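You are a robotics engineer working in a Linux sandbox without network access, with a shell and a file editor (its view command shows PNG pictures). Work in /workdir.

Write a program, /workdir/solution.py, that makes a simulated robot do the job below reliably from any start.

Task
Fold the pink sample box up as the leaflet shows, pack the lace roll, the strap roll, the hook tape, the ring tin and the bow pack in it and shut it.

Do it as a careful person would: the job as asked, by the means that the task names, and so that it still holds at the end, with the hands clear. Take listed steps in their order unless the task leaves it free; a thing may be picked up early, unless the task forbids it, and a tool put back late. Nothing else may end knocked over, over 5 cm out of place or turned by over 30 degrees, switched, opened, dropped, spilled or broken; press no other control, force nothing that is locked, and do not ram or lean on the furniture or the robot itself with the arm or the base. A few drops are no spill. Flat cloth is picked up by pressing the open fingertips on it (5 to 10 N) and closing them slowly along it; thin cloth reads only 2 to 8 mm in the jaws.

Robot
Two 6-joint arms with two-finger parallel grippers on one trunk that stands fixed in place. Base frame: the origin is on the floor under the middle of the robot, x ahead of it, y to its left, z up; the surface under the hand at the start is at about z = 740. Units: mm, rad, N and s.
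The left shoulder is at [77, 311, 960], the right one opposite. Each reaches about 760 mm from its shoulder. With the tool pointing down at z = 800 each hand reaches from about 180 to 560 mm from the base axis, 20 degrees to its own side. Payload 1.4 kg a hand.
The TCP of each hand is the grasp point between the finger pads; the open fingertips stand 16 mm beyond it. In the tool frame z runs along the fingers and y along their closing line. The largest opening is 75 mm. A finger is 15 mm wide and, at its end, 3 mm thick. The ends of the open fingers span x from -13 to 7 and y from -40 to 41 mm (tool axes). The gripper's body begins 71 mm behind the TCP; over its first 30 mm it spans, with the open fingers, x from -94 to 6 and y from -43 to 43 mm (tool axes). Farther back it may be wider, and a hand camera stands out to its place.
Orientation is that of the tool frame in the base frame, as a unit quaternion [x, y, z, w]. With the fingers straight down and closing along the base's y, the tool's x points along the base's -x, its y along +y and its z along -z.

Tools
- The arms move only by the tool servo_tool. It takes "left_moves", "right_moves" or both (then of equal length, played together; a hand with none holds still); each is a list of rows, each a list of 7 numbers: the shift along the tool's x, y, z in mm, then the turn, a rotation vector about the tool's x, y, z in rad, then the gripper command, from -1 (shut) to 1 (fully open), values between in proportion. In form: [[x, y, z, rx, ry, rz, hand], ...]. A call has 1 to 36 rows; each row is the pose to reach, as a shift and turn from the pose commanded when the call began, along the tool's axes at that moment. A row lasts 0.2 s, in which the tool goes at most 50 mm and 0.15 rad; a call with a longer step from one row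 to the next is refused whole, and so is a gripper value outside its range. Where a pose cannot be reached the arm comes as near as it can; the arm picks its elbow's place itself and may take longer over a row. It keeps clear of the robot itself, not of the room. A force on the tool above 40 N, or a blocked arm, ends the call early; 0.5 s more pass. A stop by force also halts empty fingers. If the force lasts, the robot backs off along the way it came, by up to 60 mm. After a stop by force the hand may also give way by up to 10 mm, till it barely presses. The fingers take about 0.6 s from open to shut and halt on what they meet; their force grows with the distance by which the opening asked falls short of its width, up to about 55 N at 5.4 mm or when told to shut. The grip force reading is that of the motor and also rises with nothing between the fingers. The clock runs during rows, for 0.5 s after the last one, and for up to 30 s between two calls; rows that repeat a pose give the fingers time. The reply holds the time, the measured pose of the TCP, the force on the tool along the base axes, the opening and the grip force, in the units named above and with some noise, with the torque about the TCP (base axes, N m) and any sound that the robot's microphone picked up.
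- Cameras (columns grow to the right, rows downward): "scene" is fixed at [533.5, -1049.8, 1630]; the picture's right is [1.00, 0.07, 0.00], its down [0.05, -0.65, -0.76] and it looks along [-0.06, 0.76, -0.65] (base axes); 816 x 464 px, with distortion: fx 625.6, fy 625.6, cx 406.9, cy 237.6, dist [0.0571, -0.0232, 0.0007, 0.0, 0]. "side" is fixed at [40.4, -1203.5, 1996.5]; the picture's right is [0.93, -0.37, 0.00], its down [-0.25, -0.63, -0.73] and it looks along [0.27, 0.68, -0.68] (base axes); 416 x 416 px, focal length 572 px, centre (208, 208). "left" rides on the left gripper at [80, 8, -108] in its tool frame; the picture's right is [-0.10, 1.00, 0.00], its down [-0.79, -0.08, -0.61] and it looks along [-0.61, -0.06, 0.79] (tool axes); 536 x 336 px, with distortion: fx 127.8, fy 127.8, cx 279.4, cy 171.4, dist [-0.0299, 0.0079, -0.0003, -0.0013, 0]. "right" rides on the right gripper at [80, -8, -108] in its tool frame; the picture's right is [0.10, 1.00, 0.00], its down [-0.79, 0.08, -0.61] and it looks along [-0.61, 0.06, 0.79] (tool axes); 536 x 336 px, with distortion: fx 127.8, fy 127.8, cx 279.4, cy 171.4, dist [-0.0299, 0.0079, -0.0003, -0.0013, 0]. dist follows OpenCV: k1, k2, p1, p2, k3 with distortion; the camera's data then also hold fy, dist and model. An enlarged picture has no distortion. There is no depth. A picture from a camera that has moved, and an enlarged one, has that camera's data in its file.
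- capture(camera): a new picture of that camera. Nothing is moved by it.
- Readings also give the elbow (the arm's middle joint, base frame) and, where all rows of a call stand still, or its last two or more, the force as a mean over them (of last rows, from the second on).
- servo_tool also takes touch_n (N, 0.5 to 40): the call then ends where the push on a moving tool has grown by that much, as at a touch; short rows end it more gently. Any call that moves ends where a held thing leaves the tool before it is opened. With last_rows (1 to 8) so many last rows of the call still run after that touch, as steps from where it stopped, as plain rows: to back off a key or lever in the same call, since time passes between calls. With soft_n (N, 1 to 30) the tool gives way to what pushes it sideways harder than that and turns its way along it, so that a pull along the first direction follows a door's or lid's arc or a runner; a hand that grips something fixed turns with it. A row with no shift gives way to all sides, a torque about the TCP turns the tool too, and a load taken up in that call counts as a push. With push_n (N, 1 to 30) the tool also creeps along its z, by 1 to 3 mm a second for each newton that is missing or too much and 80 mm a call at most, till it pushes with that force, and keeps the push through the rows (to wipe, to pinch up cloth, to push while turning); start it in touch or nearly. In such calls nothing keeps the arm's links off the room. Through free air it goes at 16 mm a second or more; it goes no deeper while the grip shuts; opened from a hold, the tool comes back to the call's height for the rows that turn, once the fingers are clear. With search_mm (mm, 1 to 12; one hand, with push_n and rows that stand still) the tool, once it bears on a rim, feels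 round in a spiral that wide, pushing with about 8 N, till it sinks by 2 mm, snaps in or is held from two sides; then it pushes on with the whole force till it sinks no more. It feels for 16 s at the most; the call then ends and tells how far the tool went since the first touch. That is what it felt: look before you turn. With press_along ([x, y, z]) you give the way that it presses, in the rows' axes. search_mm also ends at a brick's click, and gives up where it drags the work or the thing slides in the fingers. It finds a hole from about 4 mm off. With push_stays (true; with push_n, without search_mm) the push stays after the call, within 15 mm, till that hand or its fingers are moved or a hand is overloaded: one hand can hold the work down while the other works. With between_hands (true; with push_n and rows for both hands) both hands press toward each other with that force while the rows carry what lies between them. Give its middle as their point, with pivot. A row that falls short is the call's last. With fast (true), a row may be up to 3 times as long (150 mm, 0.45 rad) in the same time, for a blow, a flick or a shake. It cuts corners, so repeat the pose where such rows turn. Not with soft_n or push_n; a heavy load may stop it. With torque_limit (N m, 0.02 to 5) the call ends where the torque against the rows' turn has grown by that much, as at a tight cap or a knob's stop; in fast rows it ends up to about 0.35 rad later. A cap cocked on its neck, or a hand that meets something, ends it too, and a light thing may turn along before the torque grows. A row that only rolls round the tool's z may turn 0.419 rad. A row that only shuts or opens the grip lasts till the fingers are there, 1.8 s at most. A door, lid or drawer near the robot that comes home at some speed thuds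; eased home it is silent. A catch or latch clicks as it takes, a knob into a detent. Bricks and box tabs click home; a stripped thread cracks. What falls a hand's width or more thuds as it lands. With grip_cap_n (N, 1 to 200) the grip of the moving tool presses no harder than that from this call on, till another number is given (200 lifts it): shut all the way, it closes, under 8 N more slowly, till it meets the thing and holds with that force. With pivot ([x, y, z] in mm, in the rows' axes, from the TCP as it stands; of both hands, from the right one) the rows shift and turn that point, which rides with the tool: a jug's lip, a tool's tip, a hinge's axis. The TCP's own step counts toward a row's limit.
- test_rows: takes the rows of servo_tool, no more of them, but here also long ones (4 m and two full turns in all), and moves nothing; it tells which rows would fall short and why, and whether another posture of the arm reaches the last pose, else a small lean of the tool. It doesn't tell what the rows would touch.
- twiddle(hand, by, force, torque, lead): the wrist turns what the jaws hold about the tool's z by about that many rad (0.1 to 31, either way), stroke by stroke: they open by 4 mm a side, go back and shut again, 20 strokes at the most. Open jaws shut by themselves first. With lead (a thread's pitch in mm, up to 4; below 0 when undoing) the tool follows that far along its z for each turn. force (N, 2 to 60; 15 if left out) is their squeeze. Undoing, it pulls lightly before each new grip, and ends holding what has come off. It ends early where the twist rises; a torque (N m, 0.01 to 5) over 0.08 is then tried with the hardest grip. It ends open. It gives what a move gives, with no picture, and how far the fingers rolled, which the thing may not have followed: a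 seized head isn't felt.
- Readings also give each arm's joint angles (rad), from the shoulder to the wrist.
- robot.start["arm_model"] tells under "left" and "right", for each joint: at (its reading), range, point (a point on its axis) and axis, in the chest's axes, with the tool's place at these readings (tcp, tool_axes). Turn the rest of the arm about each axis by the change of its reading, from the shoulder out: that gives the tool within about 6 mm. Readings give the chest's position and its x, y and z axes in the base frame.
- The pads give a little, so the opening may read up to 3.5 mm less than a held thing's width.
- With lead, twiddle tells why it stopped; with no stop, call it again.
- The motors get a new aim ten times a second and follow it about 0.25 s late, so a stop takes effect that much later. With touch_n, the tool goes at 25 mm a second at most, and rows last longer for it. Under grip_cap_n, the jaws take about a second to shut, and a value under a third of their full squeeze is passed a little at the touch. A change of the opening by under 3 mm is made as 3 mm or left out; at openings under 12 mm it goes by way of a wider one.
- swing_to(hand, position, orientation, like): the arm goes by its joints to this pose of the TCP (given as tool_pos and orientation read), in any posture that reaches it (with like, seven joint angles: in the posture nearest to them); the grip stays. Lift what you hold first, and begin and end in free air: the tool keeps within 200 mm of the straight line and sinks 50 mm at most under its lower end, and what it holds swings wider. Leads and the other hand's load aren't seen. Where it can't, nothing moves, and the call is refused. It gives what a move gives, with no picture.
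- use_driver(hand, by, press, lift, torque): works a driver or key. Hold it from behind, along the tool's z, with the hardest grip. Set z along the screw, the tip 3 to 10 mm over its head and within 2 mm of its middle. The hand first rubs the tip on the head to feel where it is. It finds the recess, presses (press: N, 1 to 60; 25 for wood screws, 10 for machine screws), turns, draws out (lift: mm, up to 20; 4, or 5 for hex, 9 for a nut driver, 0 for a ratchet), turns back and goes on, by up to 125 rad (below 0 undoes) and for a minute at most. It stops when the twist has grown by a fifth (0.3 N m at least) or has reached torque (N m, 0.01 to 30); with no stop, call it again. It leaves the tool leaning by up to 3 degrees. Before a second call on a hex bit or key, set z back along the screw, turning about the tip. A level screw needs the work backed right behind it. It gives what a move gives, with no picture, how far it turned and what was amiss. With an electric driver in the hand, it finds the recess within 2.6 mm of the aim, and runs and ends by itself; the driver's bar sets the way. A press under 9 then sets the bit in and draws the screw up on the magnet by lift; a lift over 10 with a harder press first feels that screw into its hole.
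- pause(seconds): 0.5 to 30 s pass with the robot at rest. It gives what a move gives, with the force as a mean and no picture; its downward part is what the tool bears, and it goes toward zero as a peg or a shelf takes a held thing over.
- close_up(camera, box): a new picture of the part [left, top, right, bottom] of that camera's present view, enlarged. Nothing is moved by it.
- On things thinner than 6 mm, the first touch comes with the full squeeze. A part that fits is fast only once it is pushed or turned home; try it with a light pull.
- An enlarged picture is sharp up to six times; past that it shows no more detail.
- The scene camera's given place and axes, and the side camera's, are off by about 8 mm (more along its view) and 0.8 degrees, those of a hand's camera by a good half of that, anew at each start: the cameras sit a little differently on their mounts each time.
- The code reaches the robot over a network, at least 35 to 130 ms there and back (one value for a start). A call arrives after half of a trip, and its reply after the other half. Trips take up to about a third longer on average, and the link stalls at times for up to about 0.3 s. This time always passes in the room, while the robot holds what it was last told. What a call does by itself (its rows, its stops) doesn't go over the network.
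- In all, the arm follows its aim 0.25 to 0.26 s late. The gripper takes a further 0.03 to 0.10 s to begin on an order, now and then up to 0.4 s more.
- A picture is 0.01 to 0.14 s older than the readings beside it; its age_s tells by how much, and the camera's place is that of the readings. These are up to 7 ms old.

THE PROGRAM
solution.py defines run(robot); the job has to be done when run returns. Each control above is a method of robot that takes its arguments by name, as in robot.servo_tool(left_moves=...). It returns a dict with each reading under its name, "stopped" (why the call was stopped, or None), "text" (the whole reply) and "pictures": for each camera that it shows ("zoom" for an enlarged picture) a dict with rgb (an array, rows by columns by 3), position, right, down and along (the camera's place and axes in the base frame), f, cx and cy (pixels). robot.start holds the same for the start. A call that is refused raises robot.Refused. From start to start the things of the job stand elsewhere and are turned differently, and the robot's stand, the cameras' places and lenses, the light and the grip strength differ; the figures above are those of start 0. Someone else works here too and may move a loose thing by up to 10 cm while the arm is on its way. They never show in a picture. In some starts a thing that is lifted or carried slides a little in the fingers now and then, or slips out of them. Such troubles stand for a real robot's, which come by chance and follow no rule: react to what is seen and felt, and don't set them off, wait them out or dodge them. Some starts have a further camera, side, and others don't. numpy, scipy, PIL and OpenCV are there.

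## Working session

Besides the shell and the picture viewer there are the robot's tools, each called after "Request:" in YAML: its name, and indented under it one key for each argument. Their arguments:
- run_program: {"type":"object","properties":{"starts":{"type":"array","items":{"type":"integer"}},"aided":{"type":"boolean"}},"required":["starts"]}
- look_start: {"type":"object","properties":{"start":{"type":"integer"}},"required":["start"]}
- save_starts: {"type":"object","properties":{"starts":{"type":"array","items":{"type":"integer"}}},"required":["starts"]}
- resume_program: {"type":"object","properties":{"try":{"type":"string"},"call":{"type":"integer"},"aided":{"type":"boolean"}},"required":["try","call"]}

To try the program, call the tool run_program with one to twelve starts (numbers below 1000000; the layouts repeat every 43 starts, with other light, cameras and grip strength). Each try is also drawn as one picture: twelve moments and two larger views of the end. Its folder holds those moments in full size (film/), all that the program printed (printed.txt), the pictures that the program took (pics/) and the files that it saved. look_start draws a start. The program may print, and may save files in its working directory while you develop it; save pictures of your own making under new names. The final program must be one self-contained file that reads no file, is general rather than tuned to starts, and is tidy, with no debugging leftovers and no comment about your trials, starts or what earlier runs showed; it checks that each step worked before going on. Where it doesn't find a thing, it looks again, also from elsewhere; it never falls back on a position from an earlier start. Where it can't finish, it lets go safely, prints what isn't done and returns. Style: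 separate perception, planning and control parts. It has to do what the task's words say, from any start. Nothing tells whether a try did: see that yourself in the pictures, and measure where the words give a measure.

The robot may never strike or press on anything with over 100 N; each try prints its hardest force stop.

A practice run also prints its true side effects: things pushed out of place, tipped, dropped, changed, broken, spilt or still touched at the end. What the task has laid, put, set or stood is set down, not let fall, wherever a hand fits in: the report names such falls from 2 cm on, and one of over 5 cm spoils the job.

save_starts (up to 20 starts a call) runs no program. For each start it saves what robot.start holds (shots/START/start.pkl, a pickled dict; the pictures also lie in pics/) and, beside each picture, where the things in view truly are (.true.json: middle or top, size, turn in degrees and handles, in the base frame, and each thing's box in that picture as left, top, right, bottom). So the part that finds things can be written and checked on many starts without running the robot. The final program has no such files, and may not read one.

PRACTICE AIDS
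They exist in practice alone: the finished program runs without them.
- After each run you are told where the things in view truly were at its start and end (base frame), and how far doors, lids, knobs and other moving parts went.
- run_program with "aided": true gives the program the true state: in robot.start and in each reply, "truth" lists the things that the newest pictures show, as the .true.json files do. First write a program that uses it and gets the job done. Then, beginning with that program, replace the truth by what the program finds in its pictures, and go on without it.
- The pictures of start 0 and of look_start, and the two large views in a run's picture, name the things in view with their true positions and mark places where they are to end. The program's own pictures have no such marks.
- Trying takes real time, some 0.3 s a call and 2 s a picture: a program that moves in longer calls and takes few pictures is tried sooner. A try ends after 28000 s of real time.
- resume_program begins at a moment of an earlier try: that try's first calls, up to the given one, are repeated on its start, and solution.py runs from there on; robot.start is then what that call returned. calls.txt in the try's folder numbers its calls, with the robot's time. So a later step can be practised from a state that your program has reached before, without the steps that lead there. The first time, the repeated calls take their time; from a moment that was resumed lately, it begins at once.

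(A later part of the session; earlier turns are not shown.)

Request:
run_program:
  starts: [0,1,2,3,4,5,6,7]
  aided: true

```text
start 0: the program ran to its end; ended at 1992 s after 1123 calls; force stops 0; side effects: none; picture: runs/082_start0/film.png
truly, at the start (base frame, mm): pink sample box middle [466.0, 69.0, 741.0], turned -167.0 degrees; lace roll middle [466.0, 343.0, 752.0], turned 137.0 degrees; pink sample box inside top [467.0, 67.0, 743.0], turned -167.0 degrees; strap roll middle [613.0, 293.0, 749.0], turned 169.0 degrees; hook tape middle [696.0, -281.0, 754.0], turned 41.0 degrees; ring tin middle [546.0, -323.0, 750.0], turned -33.0 degrees; bow pack middle [530.0, -407.0, 751.0], turned -65.0 degrees; pink sample box right lid wing middle [400.0, -158.0, 741.0], turned to 0.0 degrees (shut 90.0, open 0.0); pink sample box right back ear middle [368.0, -60.0, 741.0], turned to 0.0 degrees (shut 90.0, open 0.0); pink sample box lid middle [511.0, -130.0, 741.0], turned to 0.0 degrees (shut 90.0, open 0.0); pink sample box lid flap middle [532.0, -222.0, 741.0], turned to 0.0 degrees (shut 90.0, open 0.0); pink sample box back wall middle [489.0, -33.0, 741.0], turned to -0.0 degrees (shut 90.0, open 0.0); pink sample box right side middle [345.0, 41.0, 741.0], turned to 0.0 degrees (shut 90.0, open 0.0); pink sample box inner wall middle [432.0, 220.0, 741.0], turned to 0.0 degrees (shut 90.0, open 0.0); pink sample box left lid wing middle [623.0, -107.0, 741.0], turned to 0.0 degrees (shut 90.0, open 0.0); pink sample box wall top middle [438.0, 196.0, 741.0], turned to -0.0 degrees (shut 90.0, open 0.0)
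truly, at the end (base frame, mm): pink sample box middle [491.0, 21.0, 741.0], turned 168.0 degrees; lace roll middle [446.0, 68.0, 755.0], turned 147.0 degrees; pink sample box inside top [490.0, 19.0, 743.0], turned 168.0 degrees; hook tape middle [537.0, -26.0, 757.0], turned 13.0 degrees; ring tin middle [491.0, 20.0, 753.0], turned -24.0 degrees; bow pack middle [434.0, 3.0, 754.0], turned -12.0 degrees; pink sample box right front ear middle [436.0, 113.0, 764.0], turned to 89.6 degrees (shut 90.0, open 0.0); pink sample box wall top middle [508.0, 98.0, 787.0], turned to 85.6 degrees (shut 90.0, open 0.0); pink sample box right side middle [391.0, 43.0, 764.0], turned to 89.5 degrees (shut 90.0, open 0.0); pink sample box right lid wing middle [395.0, 38.0, 767.0], turned to 88.4 degrees (shut 90.0, open 0.0); pink sample box front wall middle [508.0, 101.0, 764.0], turned to 89.4 degrees (shut 90.0, open 0.0)
truly, parts that move: pink sample box right lid wing turns from 90 (shut) to 0 (open) degrees: 0 at the start, 0 to 159.2 on the way, 88.4 at the end; pink sample box right back ear turns from 90 (shut) to 0 (open) degrees: 0 at the start, -23.1 to 152.9 on the way, 89.6 at the end; pink sample box lid turns from 90 (shut) to 0 (open) degrees: 0 at the start, -0.8 to 94.1 on the way, 94.1 at the end; pink sample box lid flap turns from 90 (shut) to 0 (open) degrees: 0 at the start, 0 to 113.8 on the way, 85.6 at the end; pink sample box back wall turns from 90 (shut) to 0 (open) degrees: -0 at the start, -0.7 to 90.6 on the way, 87.8 at the end; pink sample box right side turns from 90 (shut) to 0 (open) degrees: 0 at the start, 0 to 146.2 on the way, 89.5 at the end; pink sample box inner wall turns from 90 (shut) to 0 (open) degrees: 0 at the start, -0.8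 to 109.9 on the way, 93.4 at the end; pink sample box left lid wing turns from 90 (shut) to 0 (open) degrees: 0 at the start, 0 to 158.5 on the way, 88.2 at the end
1123/1991s FINISHED

start 1: the program ran to its end; ended at 3005 s after 1674 calls; force stops 1, the hardest at 50 N; side effects: none; picture: runs/082_start1/film.png
truly, at the start (base frame, mm): pink sample box middle [431.0, 102.0, 741.0], turned 150.0 degrees; lace roll middle [308.0, 447.0, 752.0], turned 171.0 degrees; pink sample box inside top [430.0, 100.0, 743.0], turned 150.0 degrees; strap roll middle [460.0, 472.0, 749.0], turned 177.0 degrees; hook tape middle [541.0, -120.0, 754.0], turned -79.0 degrees; ring tin middle [566.0, -203.0, 750.0], turned -43.0 degrees; bow pack middle [356.0, -266.0, 751.0], turned -119.0 degrees; pink sample box right front ear middle [377.0, 256.0, 741.0], turned to -0.0 degrees (shut 90.0, open 0.0); pink sample box right side middle [323.0, 164.0, 741.0], turned to 0.0 degrees (shut 90.0, open 0.0); pink sample box right back ear middle [271.0, 74.0, 741.0], turned to 0.0 degrees (shut 90.0, open 0.0); pink sample box front wall middle [483.0, 192.0, 741.0], turned to -0.0 degrees (shut 90.0, open 0.0); pink sample box wall top middle [496.0, 214.0, 741.0], turned to -0.0 degrees (shut 90.0, open 0.0); pink sample box inner wall middle [509.0, 236.0, 741.0], turned to 0.0 degrees (shut 90.0, open 0.0); pink sample box lid flap middle [281.0, -156.0, 741.0], turned to 0.0 degrees (shut 90.0, open 0.0); pink sample box back wall middle [378.0, 12.0, 741.0], turned to -0.0 degrees (shut 90.0, open 0.0); pink sample box right lid wing middle [228.0, -19.0, 741.0], turned to 0.0 degrees (shut 90.0, open 0.0)
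truly, at the end (base frame, mm): pink sample box middle [390.0, 46.0, 741.0], turned 179.0 degrees; lace roll middle [441.0, 79.0, 755.0], turned 111.0 degrees; pink sample box inside top [390.0, 44.0, 743.0], turned 179.0 degrees; strap roll middle [333.0, 76.0, 752.0], turned -162.0 degrees; hook tape middle [445.0, 13.0, 757.0], turned 122.0 degrees; ring tin middle [387.0, 43.0, 753.0], turned -126.0 degrees; bow pack middle [335.0, 12.0, 754.0], turned 179.0 degrees; pink sample box right front ear middle [319.0, 126.0, 764.0], turned to 89.6 degrees (shut 90.0, open 0.0); pink sample box wall top middle [392.0, 124.0, 787.0], turned to 84.6 degrees (shut 90.0, open 0.0); pink sample box front wall middle [392.0, 128.0, 764.0], turned to 89.4 degrees (shut 90.0, open 0.0); pink sample box inner wall middle [392.0, 121.0, 765.0], turned to 94.5 degrees (shut 90.0, open 0.0); pink sample box lid flap middle [392.0, 116.0, 766.0], turned to 86.0 degrees (shut 90.0, open 0.0); pink sample box left front ear middle [465.0, 123.0, 764.0], turned to 89.6 degrees (shut 90.0, open 0.0); pink sample box right side middle [289.0, 48.0, 764.0], turned to 89.4 degrees (shut 90.0, open 0.0); pink sample box right lid wing middle [293.0, 43.0, 768.0], turned to 88.8 degrees (shut 90.0, open 0.0); pink sample box lid middle [390.0, 39.0, 785.0], turned to 93.6 degrees (shut 90.0, open 0.0)
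truly, parts that move: pink sample box right front ear turns from 90 (shut) to 0 (open) degrees: -0 at the start, -30.1 to 142.5 on the way, 89.6 at the end; pink sample box right side turns from 90 (shut) to 0 (open) degrees: 0 at the start, 0 to 149.1 on the way, 89.4 at the end; pink sample box right back ear turns from 90 (shut) to 0 (open) degrees: 0 at the start, -30.6 to 153.2 on the way, 89.3 at the end; pink sample box front wall turns from 90 (shut) to 0 (open) degrees: -0 at the start, -0.4 to 91.1 on the way, 89.4 at the end; pink sample box wall top turns from 90 (shut) to 0 (open) degrees: -0 at the start, -0.2 to 97.3 on the way, 84.6 at the end; pink sample box inner wall turns from 90 (shut) to 0 (open) degrees: 0 at the start, -0.2 to 109.6 on the way, 94.5 at the end; pink sample box lid flap turns from 90 (shut) to 0 (open) degrees: 0 at the start, 0 to 118.8 on the way, 86 at the end; pink sample box back wall turns from 90 (shut) to 0 (open) degrees: -0 at the start, -1.3 to 90.6 on the way, 87.2 at the end
bending up the right side: a move fell short: stopped in row 2 (left hand): the force on the tool passed its limit at 50 N (the readings are from after the stop); the commanded pose is now the measured one; trying again
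1674/3005s FINISHED

start 2: the program ran to its end; ended at 733 s after 460 calls; force stops 0; side effects: none; picture: runs/082_start2/film.png
truly, at the start (base frame, mm): pink sample box middle [387.0, -8.0, 741.0], turned 43.0 degrees; lace roll middle [476.0, 331.0, 752.0], turned 38.0 degrees; pink sample box inside top [386.0, -7.0, 743.0], turned 43.0 degrees; strap roll middle [269.0, 362.0, 749.0], turned 61.0 degrees; hook tape middle [451.0, -411.0, 754.0], turned 102.0 degrees; ring tin middle [478.0, -262.0, 750.0], turned -73.0 degrees; bow pack middle [353.0, -288.0, 751.0], turned -63.0 degrees; pink sample box back wall middle [316.0, 68.0, 741.0], turned to -0.0 degrees (shut 90.0, open 0.0); pink sample box lid middle [249.0, 141.0, 741.0], turned to -0.0 degrees (shut 90.0, open 0.0); pink sample box right back ear middle [407.0, 152.0, 741.0], turned to 0.0 degrees (shut 90.0, open 0.0); pink sample box right lid wing middle [331.0, 221.0, 741.0], turned to 0.0 degrees (shut 90.0, open 0.0); pink sample box left back ear middle [225.0, -16.0, 741.0], turned to 0.0 degrees (shut 90.0, open 0.0); pink sample box left lid wing middle [163.0, 66.0, 741.0], turned to 0.0 degrees (shut 90.0, open 0.0); pink sample box lid flap middle [184.0, 211.0, 741.0], turned to 0.0 degrees (shut 90.0, open 0.0); pink sample box right side middle [478.0, 76.0, 741.0], turned to 0.0 degrees (shut 90.0, open 0.0); pink sample box left side middle [296.0, -92.0, 741.0], turned to 0.0 degrees (shut 90.0, open 0.0)
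truly, at the end (base frame, mm): pink sample box middle [416.0, 38.0, 742.0], turned 50.0 degrees; lace roll middle [476.0, 331.0, 752.0], turned 38.0 degrees; pink sample box inside top [415.0, 39.0, 743.0], turned 50.0 degrees; strap roll middle [269.0, 362.0, 749.0], turned 61.0 degrees; hook tape middle [451.0, -411.0, 754.0], turned 102.0 degrees; ring tin middle [478.0, -262.0, 750.0], turned -73.0 degrees; bow pack middle [353.0, -288.0, 751.0], turned -63.0 degrees; pink sample box right back ear middle [415.0, 199.0, 746.0], turned to 0.3 degrees (shut 90.0, open 0.0); pink sample box right side middle [495.0, 133.0, 746.0], turned to 12.5 degrees (shut 90.0, open 0.0); pink sample box back wall middle [336.0, 105.0, 742.0], turned to 0.0 degrees (shut 90.0, open 0.0); pink sample box right lid wing middle [331.0, 258.0, 742.0], turned to 0.9 degrees (shut 90.0, open 0.0); pink sample box right front ear middle [577.0, 64.0, 746.0], turned to 0.2 degrees (shut 90.0, open 0.0); pink sample box lid middle [260.0, 168.0, 742.0], turned to -0.0 degrees (shut 90.0, open 0.0); pink sample box front wall middle [496.0, -29.0, 742.0], turned to 0.0 degrees (shut 90.0, open 0.0); pink sample box left back ear middle [268.0, 22.0, 764.0], turned to -6.2 degrees (shut 90.0, open 0.0); pink sample box left side middle [350.0, -42.0, 764.0], turned to 84.7 degrees (shut 90.0, open 0.0)
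truly, parts that move: pink sample box back wall turns from 90 (shut) to 0 (open) degrees: -0 at the start, -0 to 2.2 on the way, 0 at the end; pink sample box lid turns from 90 (shut) to 0 (open) degrees: -0 at the start, -0.1 to 0.3 on the way, -0 at the end; pink sample box right back ear turns from 90 (shut) to 0 (open) degrees: 0 at the start, 0 to 0.3 on the way, 0.3 at the end; pink sample box right lid wing turns from 90 (shut) to 0 (open) degrees: 0 at the start, 0 to 0.9 on the way, 0.9 at the end; pink sample box left back ear turns from 90 (shut) to 0 (open) degrees: 0 at the start, -24.6 to 0 on the way, -6.2 at the end; pink sample box left lid wing turns from 90 (shut) to 0 (open) degrees: 0 at the start, 0 to 0 on the way, -0 at the end; pink sample box lid flap turns from 90 (shut) to 0 (open) degrees: 0 at the start, 0 to 0 on the way, 0 at the end; pink sample box right side turns from 90 (shut) to 0 (open) degrees: 0 at the start, 0 to 72.7 on the way, 12.5 at the end
460/732s FAILED bending up the right side Trouble('it does not stay as it should')

start 3: the program ran to its end; ended at 2343 s after 1248 calls; force stops 1, the hardest at 40 N; side effects: none; picture: runs/082_start3/film.png
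truly, at the start (base frame, mm): pink sample box middle [459.0, 14.0, 741.0], turned -174.0 degrees; lace roll middle [405.0, 261.0, 752.0], turned 75.0 degrees; pink sample box inside top [459.0, 12.0, 743.0], turned -174.0 degrees; strap roll middle [299.0, 207.0, 749.0], turned -148.0 degrees; hook tape middle [243.0, -223.0, 754.0], turned 6.0 degrees; ring tin middle [316.0, -343.0, 750.0], turned 70.0 degrees; bow pack middle [476.0, -453.0, 751.0], turned -45.0 degrees; pink sample box right front ear middle [325.0, 108.0, 741.0], turned to -0.0 degrees (shut 90.0, open 0.0); pink sample box right lid wing middle [366.0, -203.0, 741.0], turned to 0.0 degrees (shut 90.0, open 0.0); pink sample box right back ear middle [346.0, -101.0, 741.0], turned to 0.0 degrees (shut 90.0, open 0.0); pink sample box right side middle [336.0, 2.0, 741.0], turned to 0.0 degrees (shut 90.0, open 0.0); pink sample box front wall middle [449.0, 118.0, 741.0], turned to -0.0 degrees (shut 90.0, open 0.0); pink sample box wall top middle [447.0, 143.0, 741.0], turned to -0.0 degrees (shut 90.0, open 0.0); pink sample box lid middle [479.0, -189.0, 741.0], turned to 0.0 degrees (shut 90.0, open 0.0); pink sample box inner wall middle [444.0, 169.0, 741.0], turned to 0.0 degrees (shut 90.0, open 0.0); pink sample box lid flap middle [488.0, -283.0, 741.0], turned to 0.0 degrees (shut 90.0, open 0.0)
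truly, at the end (base frame, mm): pink sample box middle [478.0, 82.0, 741.0], turned 169.0 degrees; lace roll middle [542.0, 100.0, 755.0], turned 3.0 degrees; pink sample box inside top [478.0, 80.0, 743.0], turned 169.0 degrees; strap roll middle [432.0, 121.0, 752.0], turned 142.0 degrees; hook tape middle [521.0, 31.0, 757.0], turned 174.0 degrees; ring tin middle [485.0, 83.0, 753.0], turned -162.0 degrees; bow pack middle [420.0, 56.0, 754.0], turned -10.0 degrees; pink sample box right front ear middle [421.0, 172.0, 764.0], turned to 89.6 degrees (shut 90.0, open 0.0); pink sample box wall top middle [492.0, 159.0, 787.0], turned to 81.6 degrees (shut 90.0, open 0.0); pink sample box right side middle [379.0, 100.0, 764.0], turned to 91.0 degrees (shut 90.0, open 0.0); pink sample box right lid wing middle [382.0, 95.0, 768.0], turned to 89.1 degrees (shut 90.0, open 0.0); pink sample box front wall middle [493.0, 162.0, 764.0], turned to 89.4 degrees (shut 90.0, open 0.0); pink sample box inner wall middle [492.0, 155.0, 765.0], turned to 97.4 degrees (shut 90.0, open 0.0); pink sample box lid flap middle [491.0, 151.0, 766.0], turned to 86.0 degrees (shut 90.0, open 0.0)
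truly, parts that move: pink sample box right front ear turns from 90 (shut) to 0 (open) degrees: -0 at the start, -27.3 to 142.3 on the way, 89.6 at the end; pink sample box right lid wing turns from 90 (shut) to 0 (open) degrees: 0 at the start, 0 to 158.6 on the way, 89.1 at the end; pink sample box right back ear turns from 90 (shut) to 0 (open) degrees: 0 at the start, -27.7 to 153.8 on the way, 89.4 at the end; pink sample box right side turns from 90 (shut) to 0 (open) degrees: 0 at the start, 0 to 148 on the way, 91 at the end; pink sample box front wall turns from 90 (shut) to 0 (open) degrees: -0 at the start, -0.1 to 90.8 on the way, 89.4 at the end; pink sample box wall top turns from 90 (shut) to 0 (open) degrees: -0 at the start, -0 to 97.5 on the way, 81.6 at the end; pink sample box lid turns from 90 (shut) to 0 (open) degrees: 0 at the start, -0.8 to 93.6 on the way, 93.6 at the end; pink sample box inner wall turns from 90 (shut) to 0 (open) degrees: 0 at the start, -0.2 to 111.1 on the way, 97.4 at the end
creasing the right side: a move fell short: stopped in row 5 (left hand): the force on the tool passed its limit at 40 N (the readings are from after the stop); the commanded pose is now the measured one; trying again
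1248/2342s FINISHED

start 4: the program ran to its end; ended at 2329 s after 1287 calls; force stops 0; side effects: none; picture: runs/082_start4/film.png
truly, at the start (base frame, mm): pink sample box middle [453.0, 146.0, 741.0], turned -178.0 degrees; lace roll middle [411.0, 403.0, 752.0], turned -141.0 degrees; pink sample box inside top [453.0, 145.0, 743.0], turned -178.0 degrees; strap roll middle [511.0, 431.0, 749.0], turned 128.0 degrees; hook tape middle [481.0, -229.0, 754.0], turned 5.0 degrees; ring tin middle [348.0, -229.0, 750.0], turned 10.0 degrees; bow pack middle [621.0, -213.0, 751.0], turned 161.0 degrees; pink sample box inner wall middle [446.0, 302.0, 741.0], turned to 0.0 degrees (shut 90.0, open 0.0); pink sample box right front ear middle [324.0, 248.0, 741.0], turned to -0.0 degrees (shut 90.0, open 0.0); pink sample box wall top middle [447.0, 276.0, 741.0], turned to -0.0 degrees (shut 90.0, open 0.0); pink sample box front wall middle [448.0, 250.0, 741.0], turned to -0.0 degrees (shut 90.0, open 0.0); moulded cup middle [592.0, 846.0, 1000.0], turned 180.0 degrees; pink sample box lid flap middle [465.0, -151.0, 741.0], turned to 0.0 degrees (shut 90.0, open 0.0)
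truly, at the end (base frame, mm): pink sample box middle [464.0, 96.0, 741.0], turned 162.0 degrees; lace roll middle [418.0, 145.0, 755.0], turned -119.0 degrees; pink sample box inside top [464.0, 94.0, 743.0], turned 162.0 degrees; strap roll middle [501.0, 44.0, 752.0], turned -90.0 degrees; hook tape middle [525.0, 110.0, 757.0], turned 87.0 degrees; ring tin middle [473.0, 120.0, 753.0], turned 93.0 degrees; bow pack middle [401.0, 79.0, 754.0], turned 162.0 degrees; pink sample box right front ear middle [419.0, 194.0, 764.0], turned to 89.6 degrees (shut 90.0, open 0.0); pink sample box right side middle [368.0, 128.0, 764.0], turned to 89.3 degrees (shut 90.0, open 0.0); pink sample box right lid wing middle [370.0, 123.0, 768.0], turned to 88.5 degrees (shut 90.0, open 0.0); pink sample box wall top middle [489.0, 171.0, 787.0], turned to 86.4 degrees (shut 90.0, open 0.0); pink sample box front wall middle [490.0, 174.0, 764.0], turned to 89.3 degrees (shut 90.0, open 0.0); pink sample box inner wall middle [488.0, 167.0, 765.0], turned to 92.7 degrees (shut 90.0, open 0.0); pink sample box lid flap middle [486.0, 163.0, 766.0], turned to 86.3 degrees (shut 90.0, open 0.0); pink sample box lid middle [462.0, 90.0, 785.0], turned to 93.3 degrees (shut 90.0, open 0.0); pink sample box right back ear middle [367.0, 46.0, 764.0], turned to 89.8 degrees (shut 90.0, open 0.0)
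truly, parts that move: pink sample box inner wall turns from 90 (shut) to 0 (open) degrees: 0 at the start, -0.2 to 107 on the way, 92.7 at the end; pink sample box right front ear turns from 90 (shut) to 0 (open) degrees: -0 at the start, -10.5 to 142.8 on the way, 89.6 at the end; pink sample box wall top turns from 90 (shut) to 0 (open) degrees: -0 at the start, -0.1 to 97 on the way, 86.4 at the end; pink sample box front wall turns from 90 (shut) to 0 (open) degrees: -0 at the start, -1.5 to 91.8 on the way, 89.3 at the end; pink sample box lid flap turns from 90 (shut) to 0 (open) degrees: 0 at the start, 0 to 114.1 on the way, 86.3 at the end; pink sample box right side turns from 90 (shut) to 0 (open) degrees: 0 at the start, 0 to 139.2 on the way, 89.3 at the end; pink sample box left front ear turns from 90 (shut) to 0 (open) degrees: -0 at the start, -25.1 to 142.6 on the way, 89.6 at the end; pink sample box right back ear turns from 90 (shut) to 0 (open) degrees: 0 at the start, -10.6 to 153.6 on the way, 89.8 at the end
packing the ring tin: the ring tin is not where it should be; trying again
1287/2329s FINISHED

start 5: the program ran to its end; ended at 2000 s after 1083 calls; force stops 0; side effects: none; picture: runs/082_start5/film.png
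truly, at the start (base frame, mm): pink sample box middle [464.0, 96.0, 741.0], turned 163.0 degrees; lace roll middle [644.0, 369.0, 752.0], turned 51.0 degrees; pink sample box inside top [463.0, 94.0, 743.0], turned 163.0 degrees; strap roll middle [501.0, 389.0, 749.0], turned 53.0 degrees; hook tape middle [448.0, -458.0, 754.0], turned -179.0 degrees; ring tin middle [441.0, -293.0, 750.0], turned -109.0 degrees; bow pack middle [557.0, -252.0, 751.0], turned -63.0 degrees; pink sample box right lid wing middle [295.0, -69.0, 741.0], turned to 0.0 degrees (shut 90.0, open 0.0); pink sample box lid middle [406.0, -99.0, 741.0], turned to -0.0 degrees (shut 90.0, open 0.0); pink sample box lid flap middle [379.0, -189.0, 741.0], turned to 0.0 degrees (shut 90.0, open 0.0); pink sample box right back ear middle [315.0, 32.0, 741.0], turned to 0.0 degrees (shut 90.0, open 0.0); pink sample box back wall middle [434.0, -4.0, 741.0], turned to -0.0 degrees (shut 90.0, open 0.0); pink sample box left lid wing middle [514.0, -134.0, 741.0], turned to 0.0 degrees (shut 90.0, open 0.0); pink sample box right side middle [345.0, 132.0, 741.0], turned to 0.0 degrees (shut 90.0, open 0.0); pink sample box left back ear middle [553.0, -39.0, 741.0], turned to 0.0 degrees (shut 90.0, open 0.0); pink sample box right front ear middle [375.0, 234.0, 741.0], turned to -0.0 degrees (shut 90.0, open 0.0)
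truly, at the end (base frame, mm): pink sample box middle [503.0, 63.0, 741.0], turned 161.0 degrees; lace roll middle [563.0, 76.0, 755.0], turned 112.0 degrees; pink sample box inside top [503.0, 62.0, 743.0], turned 161.0 degrees; strap roll middle [461.0, 111.0, 752.0], turned 55.0 degrees; hook tape middle [544.0, 10.0, 757.0], turned -58.0 degrees; ring tin middle [509.0, 89.0, 753.0], turned 151.0 degrees; bow pack middle [436.0, 49.0, 754.0], turned -20.0 degrees; pink sample box right front ear middle [461.0, 162.0, 764.0], turned to 89.6 degrees (shut 90.0, open 0.0); pink sample box right side middle [407.0, 97.0, 764.0], turned to 89.4 degrees (shut 90.0, open 0.0); pink sample box right lid wing middle [410.0, 92.0, 767.0], turned to 88.6 degrees (shut 90.0, open 0.0); pink sample box wall top middle [530.0, 137.0, 787.0], turned to 81.9 degrees (shut 90.0, open 0.0); pink sample box front wall middle [531.0, 140.0, 764.0], turned to 89.4 degrees (shut 90.0, open 0.0); pink sample box inner wall middle [528.0, 134.0, 765.0], turned to 97.1 degrees (shut 90.0, open 0.0); pink sample box lid flap middle [527.0, 130.0, 765.0], turned to 86.0 degrees (shut 90.0, open 0.0)
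truly, parts that move: pink sample box right lid wing turns from 90 (shut) to 0 (open) degrees: 0 at the start, 0 to 155.2 on the way, 88.6 at the end; pink sample box lid turns from 90 (shut) to 0 (open) degrees: -0 at the start, -0.8 to 93.7 on the way, 93.7 at the end; pink sample box lid flap turns from 90 (shut) to 0 (open) degrees: 0 at the start, 0 to 112.5 on the way, 86 at the end; pink sample box right back ear turns from 90 (shut) to 0 (open) degrees: 0 at the start, -25.5 to 153.5 on the way, 90 at the end; pink sample box back wall turns from 90 (shut) to 0 (open) degrees: -0 at the start, -0.5 to 90.6 on the way, 87.6 at the end; pink sample box left lid wing turns from 90 (shut) to 0 (open) degrees: 0 at the start, 0 to 159.8 on the way, 91 at the end; pink sample box right side turns from 90 (shut) to 0 (open) degrees: 0 at the start, 0 to 147.3 on the way, 89.4 at the end; pink sample box left back ear turns from 90 (shut) to 0 (open) degrees: 0 at the start, -28.9 to 152.8 on the way, 90 at the end
bending up the left side: a move fell short: stopped in row 9 (right hand): the arm was blocked (hand on something outside); the commanded pose is now the measured one; trying again
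1083/2000s FINISHED

start 6: the program ran to its end; ended at 1975 s after 1077 calls; force stops 0; side effects: none; picture: runs/082_start6/film.png
truly, at the start (base frame, mm): pink sample box middle [425.0, 72.0, 741.0], turned 148.0 degrees; lace roll middle [534.0, 398.0, 752.0], turned 6.0 degrees; pink sample box inside top [424.0, 71.0, 743.0], turned 148.0 degrees; strap roll middle [340.0, 325.0, 749.0], turned 63.0 degrees; hook tape middle [609.0, -400.0, 754.0], turned 89.0 degrees; ring tin middle [384.0, -371.0, 750.0], turned 131.0 degrees; bow pack middle [516.0, -464.0, 751.0], turned 144.0 degrees; pink sample box right front ear middle [377.0, 229.0, 741.0], turned to -0.0 degrees (shut 90.0, open 0.0); pink sample box right side middle [320.0, 139.0, 741.0], turned to 0.0 degrees (shut 90.0, open 0.0); pink sample box lid flap middle [267.0, -180.0, 741.0], turned to 0.0 degrees (shut 90.0, open 0.0); pink sample box inner wall middle [508.0, 204.0, 741.0], turned to -0.0 degrees (shut 90.0, open 0.0); pink sample box wall top middle [495.0, 183.0, 741.0], turned to -0.0 degrees (shut 90.0, open 0.0); pink sample box front wall middle [481.0, 161.0, 741.0], turned to -0.0 degrees (shut 90.0, open 0.0); pink sample box left lid wing middle [412.0, -163.0, 741.0], turned to 0.0 degrees (shut 90.0, open 0.0); moulded cup middle [592.0, 746.0, 1000.0], turned 180.0 degrees
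truly, at the end (base frame, mm): pink sample box middle [507.0, 78.0, 741.0], turned 170.0 degrees; lace roll middle [459.0, 116.0, 755.0], turned 36.0 degrees; pink sample box inside top [507.0, 76.0, 743.0], turned 170.0 degrees; strap roll middle [562.0, 99.0, 752.0], turned 34.0 degrees; hook tape middle [552.0, 36.0, 757.0], turned 1.0 degrees; ring tin middle [509.0, 95.0, 753.0], turned -148.0 degrees; bow pack middle [447.0, 51.0, 754.0], turned 170.0 degrees; pink sample box right front ear middle [449.0, 167.0, 764.0], turned to 89.6 degrees (shut 90.0, open 0.0); pink sample box right side middle [407.0, 95.0, 764.0], turned to 89.5 degrees (shut 90.0, open 0.0); pink sample box wall top middle [521.0, 155.0, 787.0], turned to 84.0 degrees (shut 90.0, open 0.0); pink sample box right lid wing middle [410.0, 90.0, 768.0], turned to 88.5 degrees (shut 90.0, open 0.0); pink sample box front wall middle [521.0, 158.0, 764.0], turned to 89.4 degrees (shut 90.0, open 0.0); pink sample box inner wall middle [520.0, 151.0, 765.0], turned to 95.1 degrees (shut 90.0, open 0.0); pink sample box lid flap middle [519.0, 147.0, 766.0], turned to 85.9 degrees (shut 90.0, open 0.0)
truly, parts that move: pink sample box right front ear turns from 90 (shut) to 0 (open) degrees: -0 at the start, -26.9 to 142.6 on the way, 89.6 at the end; pink sample box right side turns from 90 (shut) to 0 (open) degrees: 0 at the start, 0 to 147.9 on the way, 89.5 at the end; pink sample box lid flap turns from 90 (shut) to 0 (open) degrees: 0 at the start, 0 to 118.3 on the way, 85.9 at the end; pink sample box inner wall turns from 90 (shut) to 0 (open) degrees: -0 at the start, -0.3 to 108.4 on the way, 95.1 at the end; pink sample box wall top turns from 90 (shut) to 0 (open) degrees: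 -0 at the start, -0.1 to 97.5 on the way, 84 at the end; pink sample box front wall turns from 90 (shut) to 0 (open) degrees: -0 at the start, -2.5 to 91 on the way, 89.4 at the end; pink sample box left lid wing turns from 90 (shut) to 0 (open) degrees: 0 at the start, 0 to 154.3 on the way, 87.7 at the end; pink sample box right back ear turns from 90 (shut) to 0 (open) degrees: 0 at the start, -27.3 to 153.1 on the way, 91.6 at the end
packing the strap roll: the fingers have missed the strap roll; trying again
packing the ring tin: the ring tin is not where it should be; trying again
1077/1974s FINISHED

start 7: the program ran to its end; ended at 1949 s after 1097 calls; force stops 1, the hardest at 40 N; side effects: none; picture: runs/082_start7/film.png
truly, at the start (base frame, mm): pink sample box middle [431.0, 50.0, 741.0], turned -177.0 degrees; lace roll middle [440.0, 459.0, 752.0], turned -165.0 degrees; pink sample box inside top [431.0, 49.0, 743.0], turned -177.0 degrees; strap roll middle [578.0, 340.0, 749.0], turned 76.0 degrees; hook tape middle [344.0, -388.0, 754.0], turned -150.0 degrees; ring tin middle [652.0, -282.0, 750.0], turned 179.0 degrees; bow pack middle [290.0, -302.0, 751.0], turned -105.0 degrees; pink sample box right front ear middle [301.0, 150.0, 741.0], turned to -0.0 degrees (shut 90.0, open 0.0); pink sample box right side middle [307.0, 43.0, 741.0], turned to 0.0 degrees (shut 90.0, open 0.0); pink sample box front wall middle [425.0, 154.0, 741.0], turned to -0.0 degrees (shut 90.0, open 0.0); pink sample box wall top middle [423.0, 180.0, 741.0], turned to -0.0 degrees (shut 90.0, open 0.0); pink sample box inner wall middle [422.0, 206.0, 741.0], turned to 0.0 degrees (shut 90.0, open 0.0); pink sample box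 right back ear middle [313.0, -60.0, 741.0], turned to 0.0 degrees (shut 90.0, open 0.0); pink sample box back wall middle [437.0, -54.0, 741.0], turned to -0.0 degrees (shut 90.0, open 0.0); pink sample box left front ear middle [549.0, 164.0, 741.0], turned to -0.0 degrees (shut 90.0, open 0.0); pink sample box lid flap middle [447.0, -247.0, 741.0], turned to 0.0 degrees (shut 90.0, open 0.0)
truly, at the end (base frame, mm): pink sample box middle [458.0, 126.0, 741.0], turned -177.0 degrees; lace roll middle [511.0, 161.0, 755.0], turned 157.0 degrees; pink sample box inside top [458.0, 124.0, 743.0], turned -177.0 degrees; strap roll middle [403.0, 152.0, 752.0], turned -42.0 degrees; hook tape middle [517.0, 92.0, 757.0], turned 133.0 degrees; ring tin middle [457.0, 125.0, 753.0], turned 164.0 degrees; bow pack middle [405.0, 88.0, 754.0], turned -177.0 degrees; pink sample box right front ear middle [381.0, 201.0, 764.0], turned to 89.6 degrees (shut 90.0, open 0.0); pink sample box wall top middle [454.0, 204.0, 787.0], turned to 85.2 degrees (shut 90.0, open 0.0); pink sample box front wall middle [454.0, 208.0, 764.0], turned to 89.4 degrees (shut 90.0, open 0.0); pink sample box inner wall middle [454.0, 201.0, 765.0], turned to 93.9 degrees (shut 90.0, open 0.0); pink sample box lid flap middle [454.0, 196.0, 767.0], turned to 86.9 degrees (shut 90.0, open 0.0); pink sample box right side middle [356.0, 121.0, 764.0], turned to 89.2 degrees (shut 90.0, open 0.0); pink sample box right lid wing middle [361.0, 117.0, 769.0], turned to 88.2 degrees (shut 90.0, open 0.0); pink sample box left front ear middle [527.0, 208.0, 764.0], turned to 89.6 degrees (shut 90.0, open 0.0); pink sample box lid middle [458.0, 119.0, 786.0], turned to 92.8 degrees (shut 90.0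, open 0.0)
truly, parts that move: pink sample box right front ear turns from 90 (shut) to 0 (open) degrees: -0 at the start, -21 to 142.5 on the way, 89.6 at the end; pink sample box right side turns from 90 (shut) to 0 (open) degrees: 0 at the start, 0 to 145.6 on the way, 89.2 at the end; pink sample box front wall turns from 90 (shut) to 0 (open) degrees: -0 at the start, -0.6 to 91.4 on the way, 89.4 at the end; pink sample box wall top turns from 90 (shut) to 0 (open) degrees: -0 at the start, -0 to 98 on the way, 85.2 at the end; pink sample box inner wall turns from 90 (shut) to 0 (open) degrees: 0 at the start, 0 to 109.7 on the way, 93.9 at the end; pink sample box right back ear turns from 90 (shut) to 0 (open) degrees: 0 at the start, -21.3 to 153.8 on the way, 89.9 at the end; pink sample box back wall turns from 90 (shut) to 0 (open) degrees: -0 at the start, -0.5 to 90.6 on the way, 87.6 at the end; pink sample box left front ear turns from 90 (shut) to 0 (open) degrees: -0 at the start, -28.6 to 142.5 on the way, 89.6 at the end
creasing the right side: a move fell short: stopped in row 6 (left hand): the force on the tool passed its limit at 40 N (the readings are from after the stop); the commanded pose is now the measured one; trying again
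packing the ring tin: the ring tin is not where it should be; trying again
1097/1949s FINISHED
```

```bash
cd /workdir; cat w/lg.py | head -40; python3 w/lg.py 82 2 | cut -c1-420 | head -50
```

```text
"""lg.py run [start|all] [from] [to] : compact log"""
import sys,glob,re
run=int(sys.argv[1]); st=sys.argv[2] if len(sys.argv)>2 and sys.argv[2]!='all' else '*'
lo=int(sys.argv[3]) if len(sys.argv)>3 else 0; hi=int(sys.argv[4]) if len(sys.argv)>4 else 1e9
for d in sorted(glob.glob('/workdir/runs/%03d_start%s'%(run,st))):
    print('#####',d.split('/')[-1]); out=''
    for l in open(d+'/log.txt'):
        head,_,t=l.rstrip().partition(' '); n=int(head.split('/')[0]); t=t.strip()
        if not lo<=n<=hi or re.match(r'blank . True|== state|room',t): continue
        if t.startswith('see'):
            m=re.match(r'see (.) (BAD)? ?(\S+) \((.*?)\) (.*?) ?\| ?(?:err \[(.*?)\] (\S+) (.*?))? ?\S+s$',t)
            if not m: out+=' ?'+t; continue
            e=[float(x) for x in (m[6] or '0 0 0').split()]; big=[w for w in (m[8] or '').split() if abs(int(w.split(':')[1]))>4]
            q=m[3].split('/')
            out+=' {%s%s%s%s%s}'%('BAD ' if m[2] else '',m[5],' E%.0f,%.0f,%s'%(e[0],e[1],m[7]) if max(map(abs,e[:2]))>4.5 or abs(float(m[7] or 0))>1.8 else '',' !'+','.join(big) if big else '',' q'+m[3] if float(q[0])<0.78 or float(q[2])>0.12 else '')
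        elif t.startswith('stroke'): out+=' '+t.replace('stroke ','').replace(' None','').replace('dip ','d').replace(' sq ','s').replace(' peak ','p').replace('true ','=')+';'
        elif t.startswith('spot'): out+=' ['+re.sub(r'\s+',' ',t[5:])+']'
        elif t.startswith('NOTE') and 'heard' in t: out+=' <'+re.sub(r"NOTE|heard|[\[\]']|:",'',t).strip()[:60]+'>'
        else:
            t=re.sub(r'name=|side=|Straddle|\.0\b','',t).replace('lean=','L').replace('along=','A').replace('turn=','T').replace('tilt=','t').replace('spot=','')
            out+='\n%d %s'%(n,re.sub(r'\s+',' ',t)[:170])
    print(out.replace(' {}','.'))
    p=open(d+'/printed.txt').read()
    if 'Traceback' in p: print(p[p.index('Traceback'):][-900:])
##### 082_start2

93 things lace [-2.3 -0.5] 0.84; strap [-1. -2.3] 0.89; hook [1.6 1.7] 0.88; ring [1.7 0.9] 0.75; bow [3.8 0.6] 1 0.88
93 >> raise_panel (l left side -1 L0 A0) 55 128 cost 0.2. {ls=17} d3s15p128 64.4/16 47.6/0 =18; {ls=33} d2s15p128 64.1/9 48.2/4 39.2/18 =31; {ls=59} d2s15p128 reached 61.6/9 23.5/0 23.0/0 =61;.
133 >> crease Overfold(l left side -1 L0 A28) 88 cost 0.2. {ls=81}.. {ls=85 lfe=-6 lbe=-5}.
174 >> raise_panel (l right side 1 L0 A-56) 55 128 cost 0.3. {rs=20} d3s15p128 66.9/12 52.6/0 =19; {rs=34} d2s15p128 reached 67.8/9 51.2/7 21.0/0 =34; {rs=20} d2s15p140 reached 41.4/0 21.6/0 21.3/0 =19; {rs=18} d2s15p152 skidded 50.7/0 =18;. d2s14p152 skidded 50.4/0 =18;.
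238 >> raise_panel (l right side 1 L0 A-28) 55 128 cost -0.. d2s12p128 skidded 53.8/0 =18; {rs=15} d2s11p128 skidded 43.7/0 =16;. d2s11p128 skidded 53.8/0 =14; {rbe=3}
283 >> raise_panel (l right side 1 L0 A0) 55 128 cost 0.1. {rs=11} d2s11p128 skidded 52.4/0 =13;. d2s11p128 skidded 50.7/0 =12;. d2s11p128 skidded 50.4/0 =12;.
328 >> raise_panel (l right side 1 L0 A-28) 55 128 cost -0.. d2s11p128 skidded 47.6/0 =12;. d2s11p128 skidded 29.4/0 =12;. d2s11p128 skidded 47.9/0 =12;.
372 >> raise_panel (l right side 1 L0 A-28) 55 128 cost 0.1 {rfe=3}. d2s11p128 skidded 52.4/0 =12;. d2s11p128 skidded 53.5/0 =12;. d2s11p128 skidded 32.8/0 =12;.
416 >> raise_panel (l right side 1 L0 A-28) 55 128 cost 0.1.. d2s11p128 skidded 47.9/0 =12;. d2s11p128 skidded 53.5/0 =12;. d2s11p128 skidded 52.4/1 =12;.
460 FAILED bending up the right side Trouble('it does not stay as it should')
```

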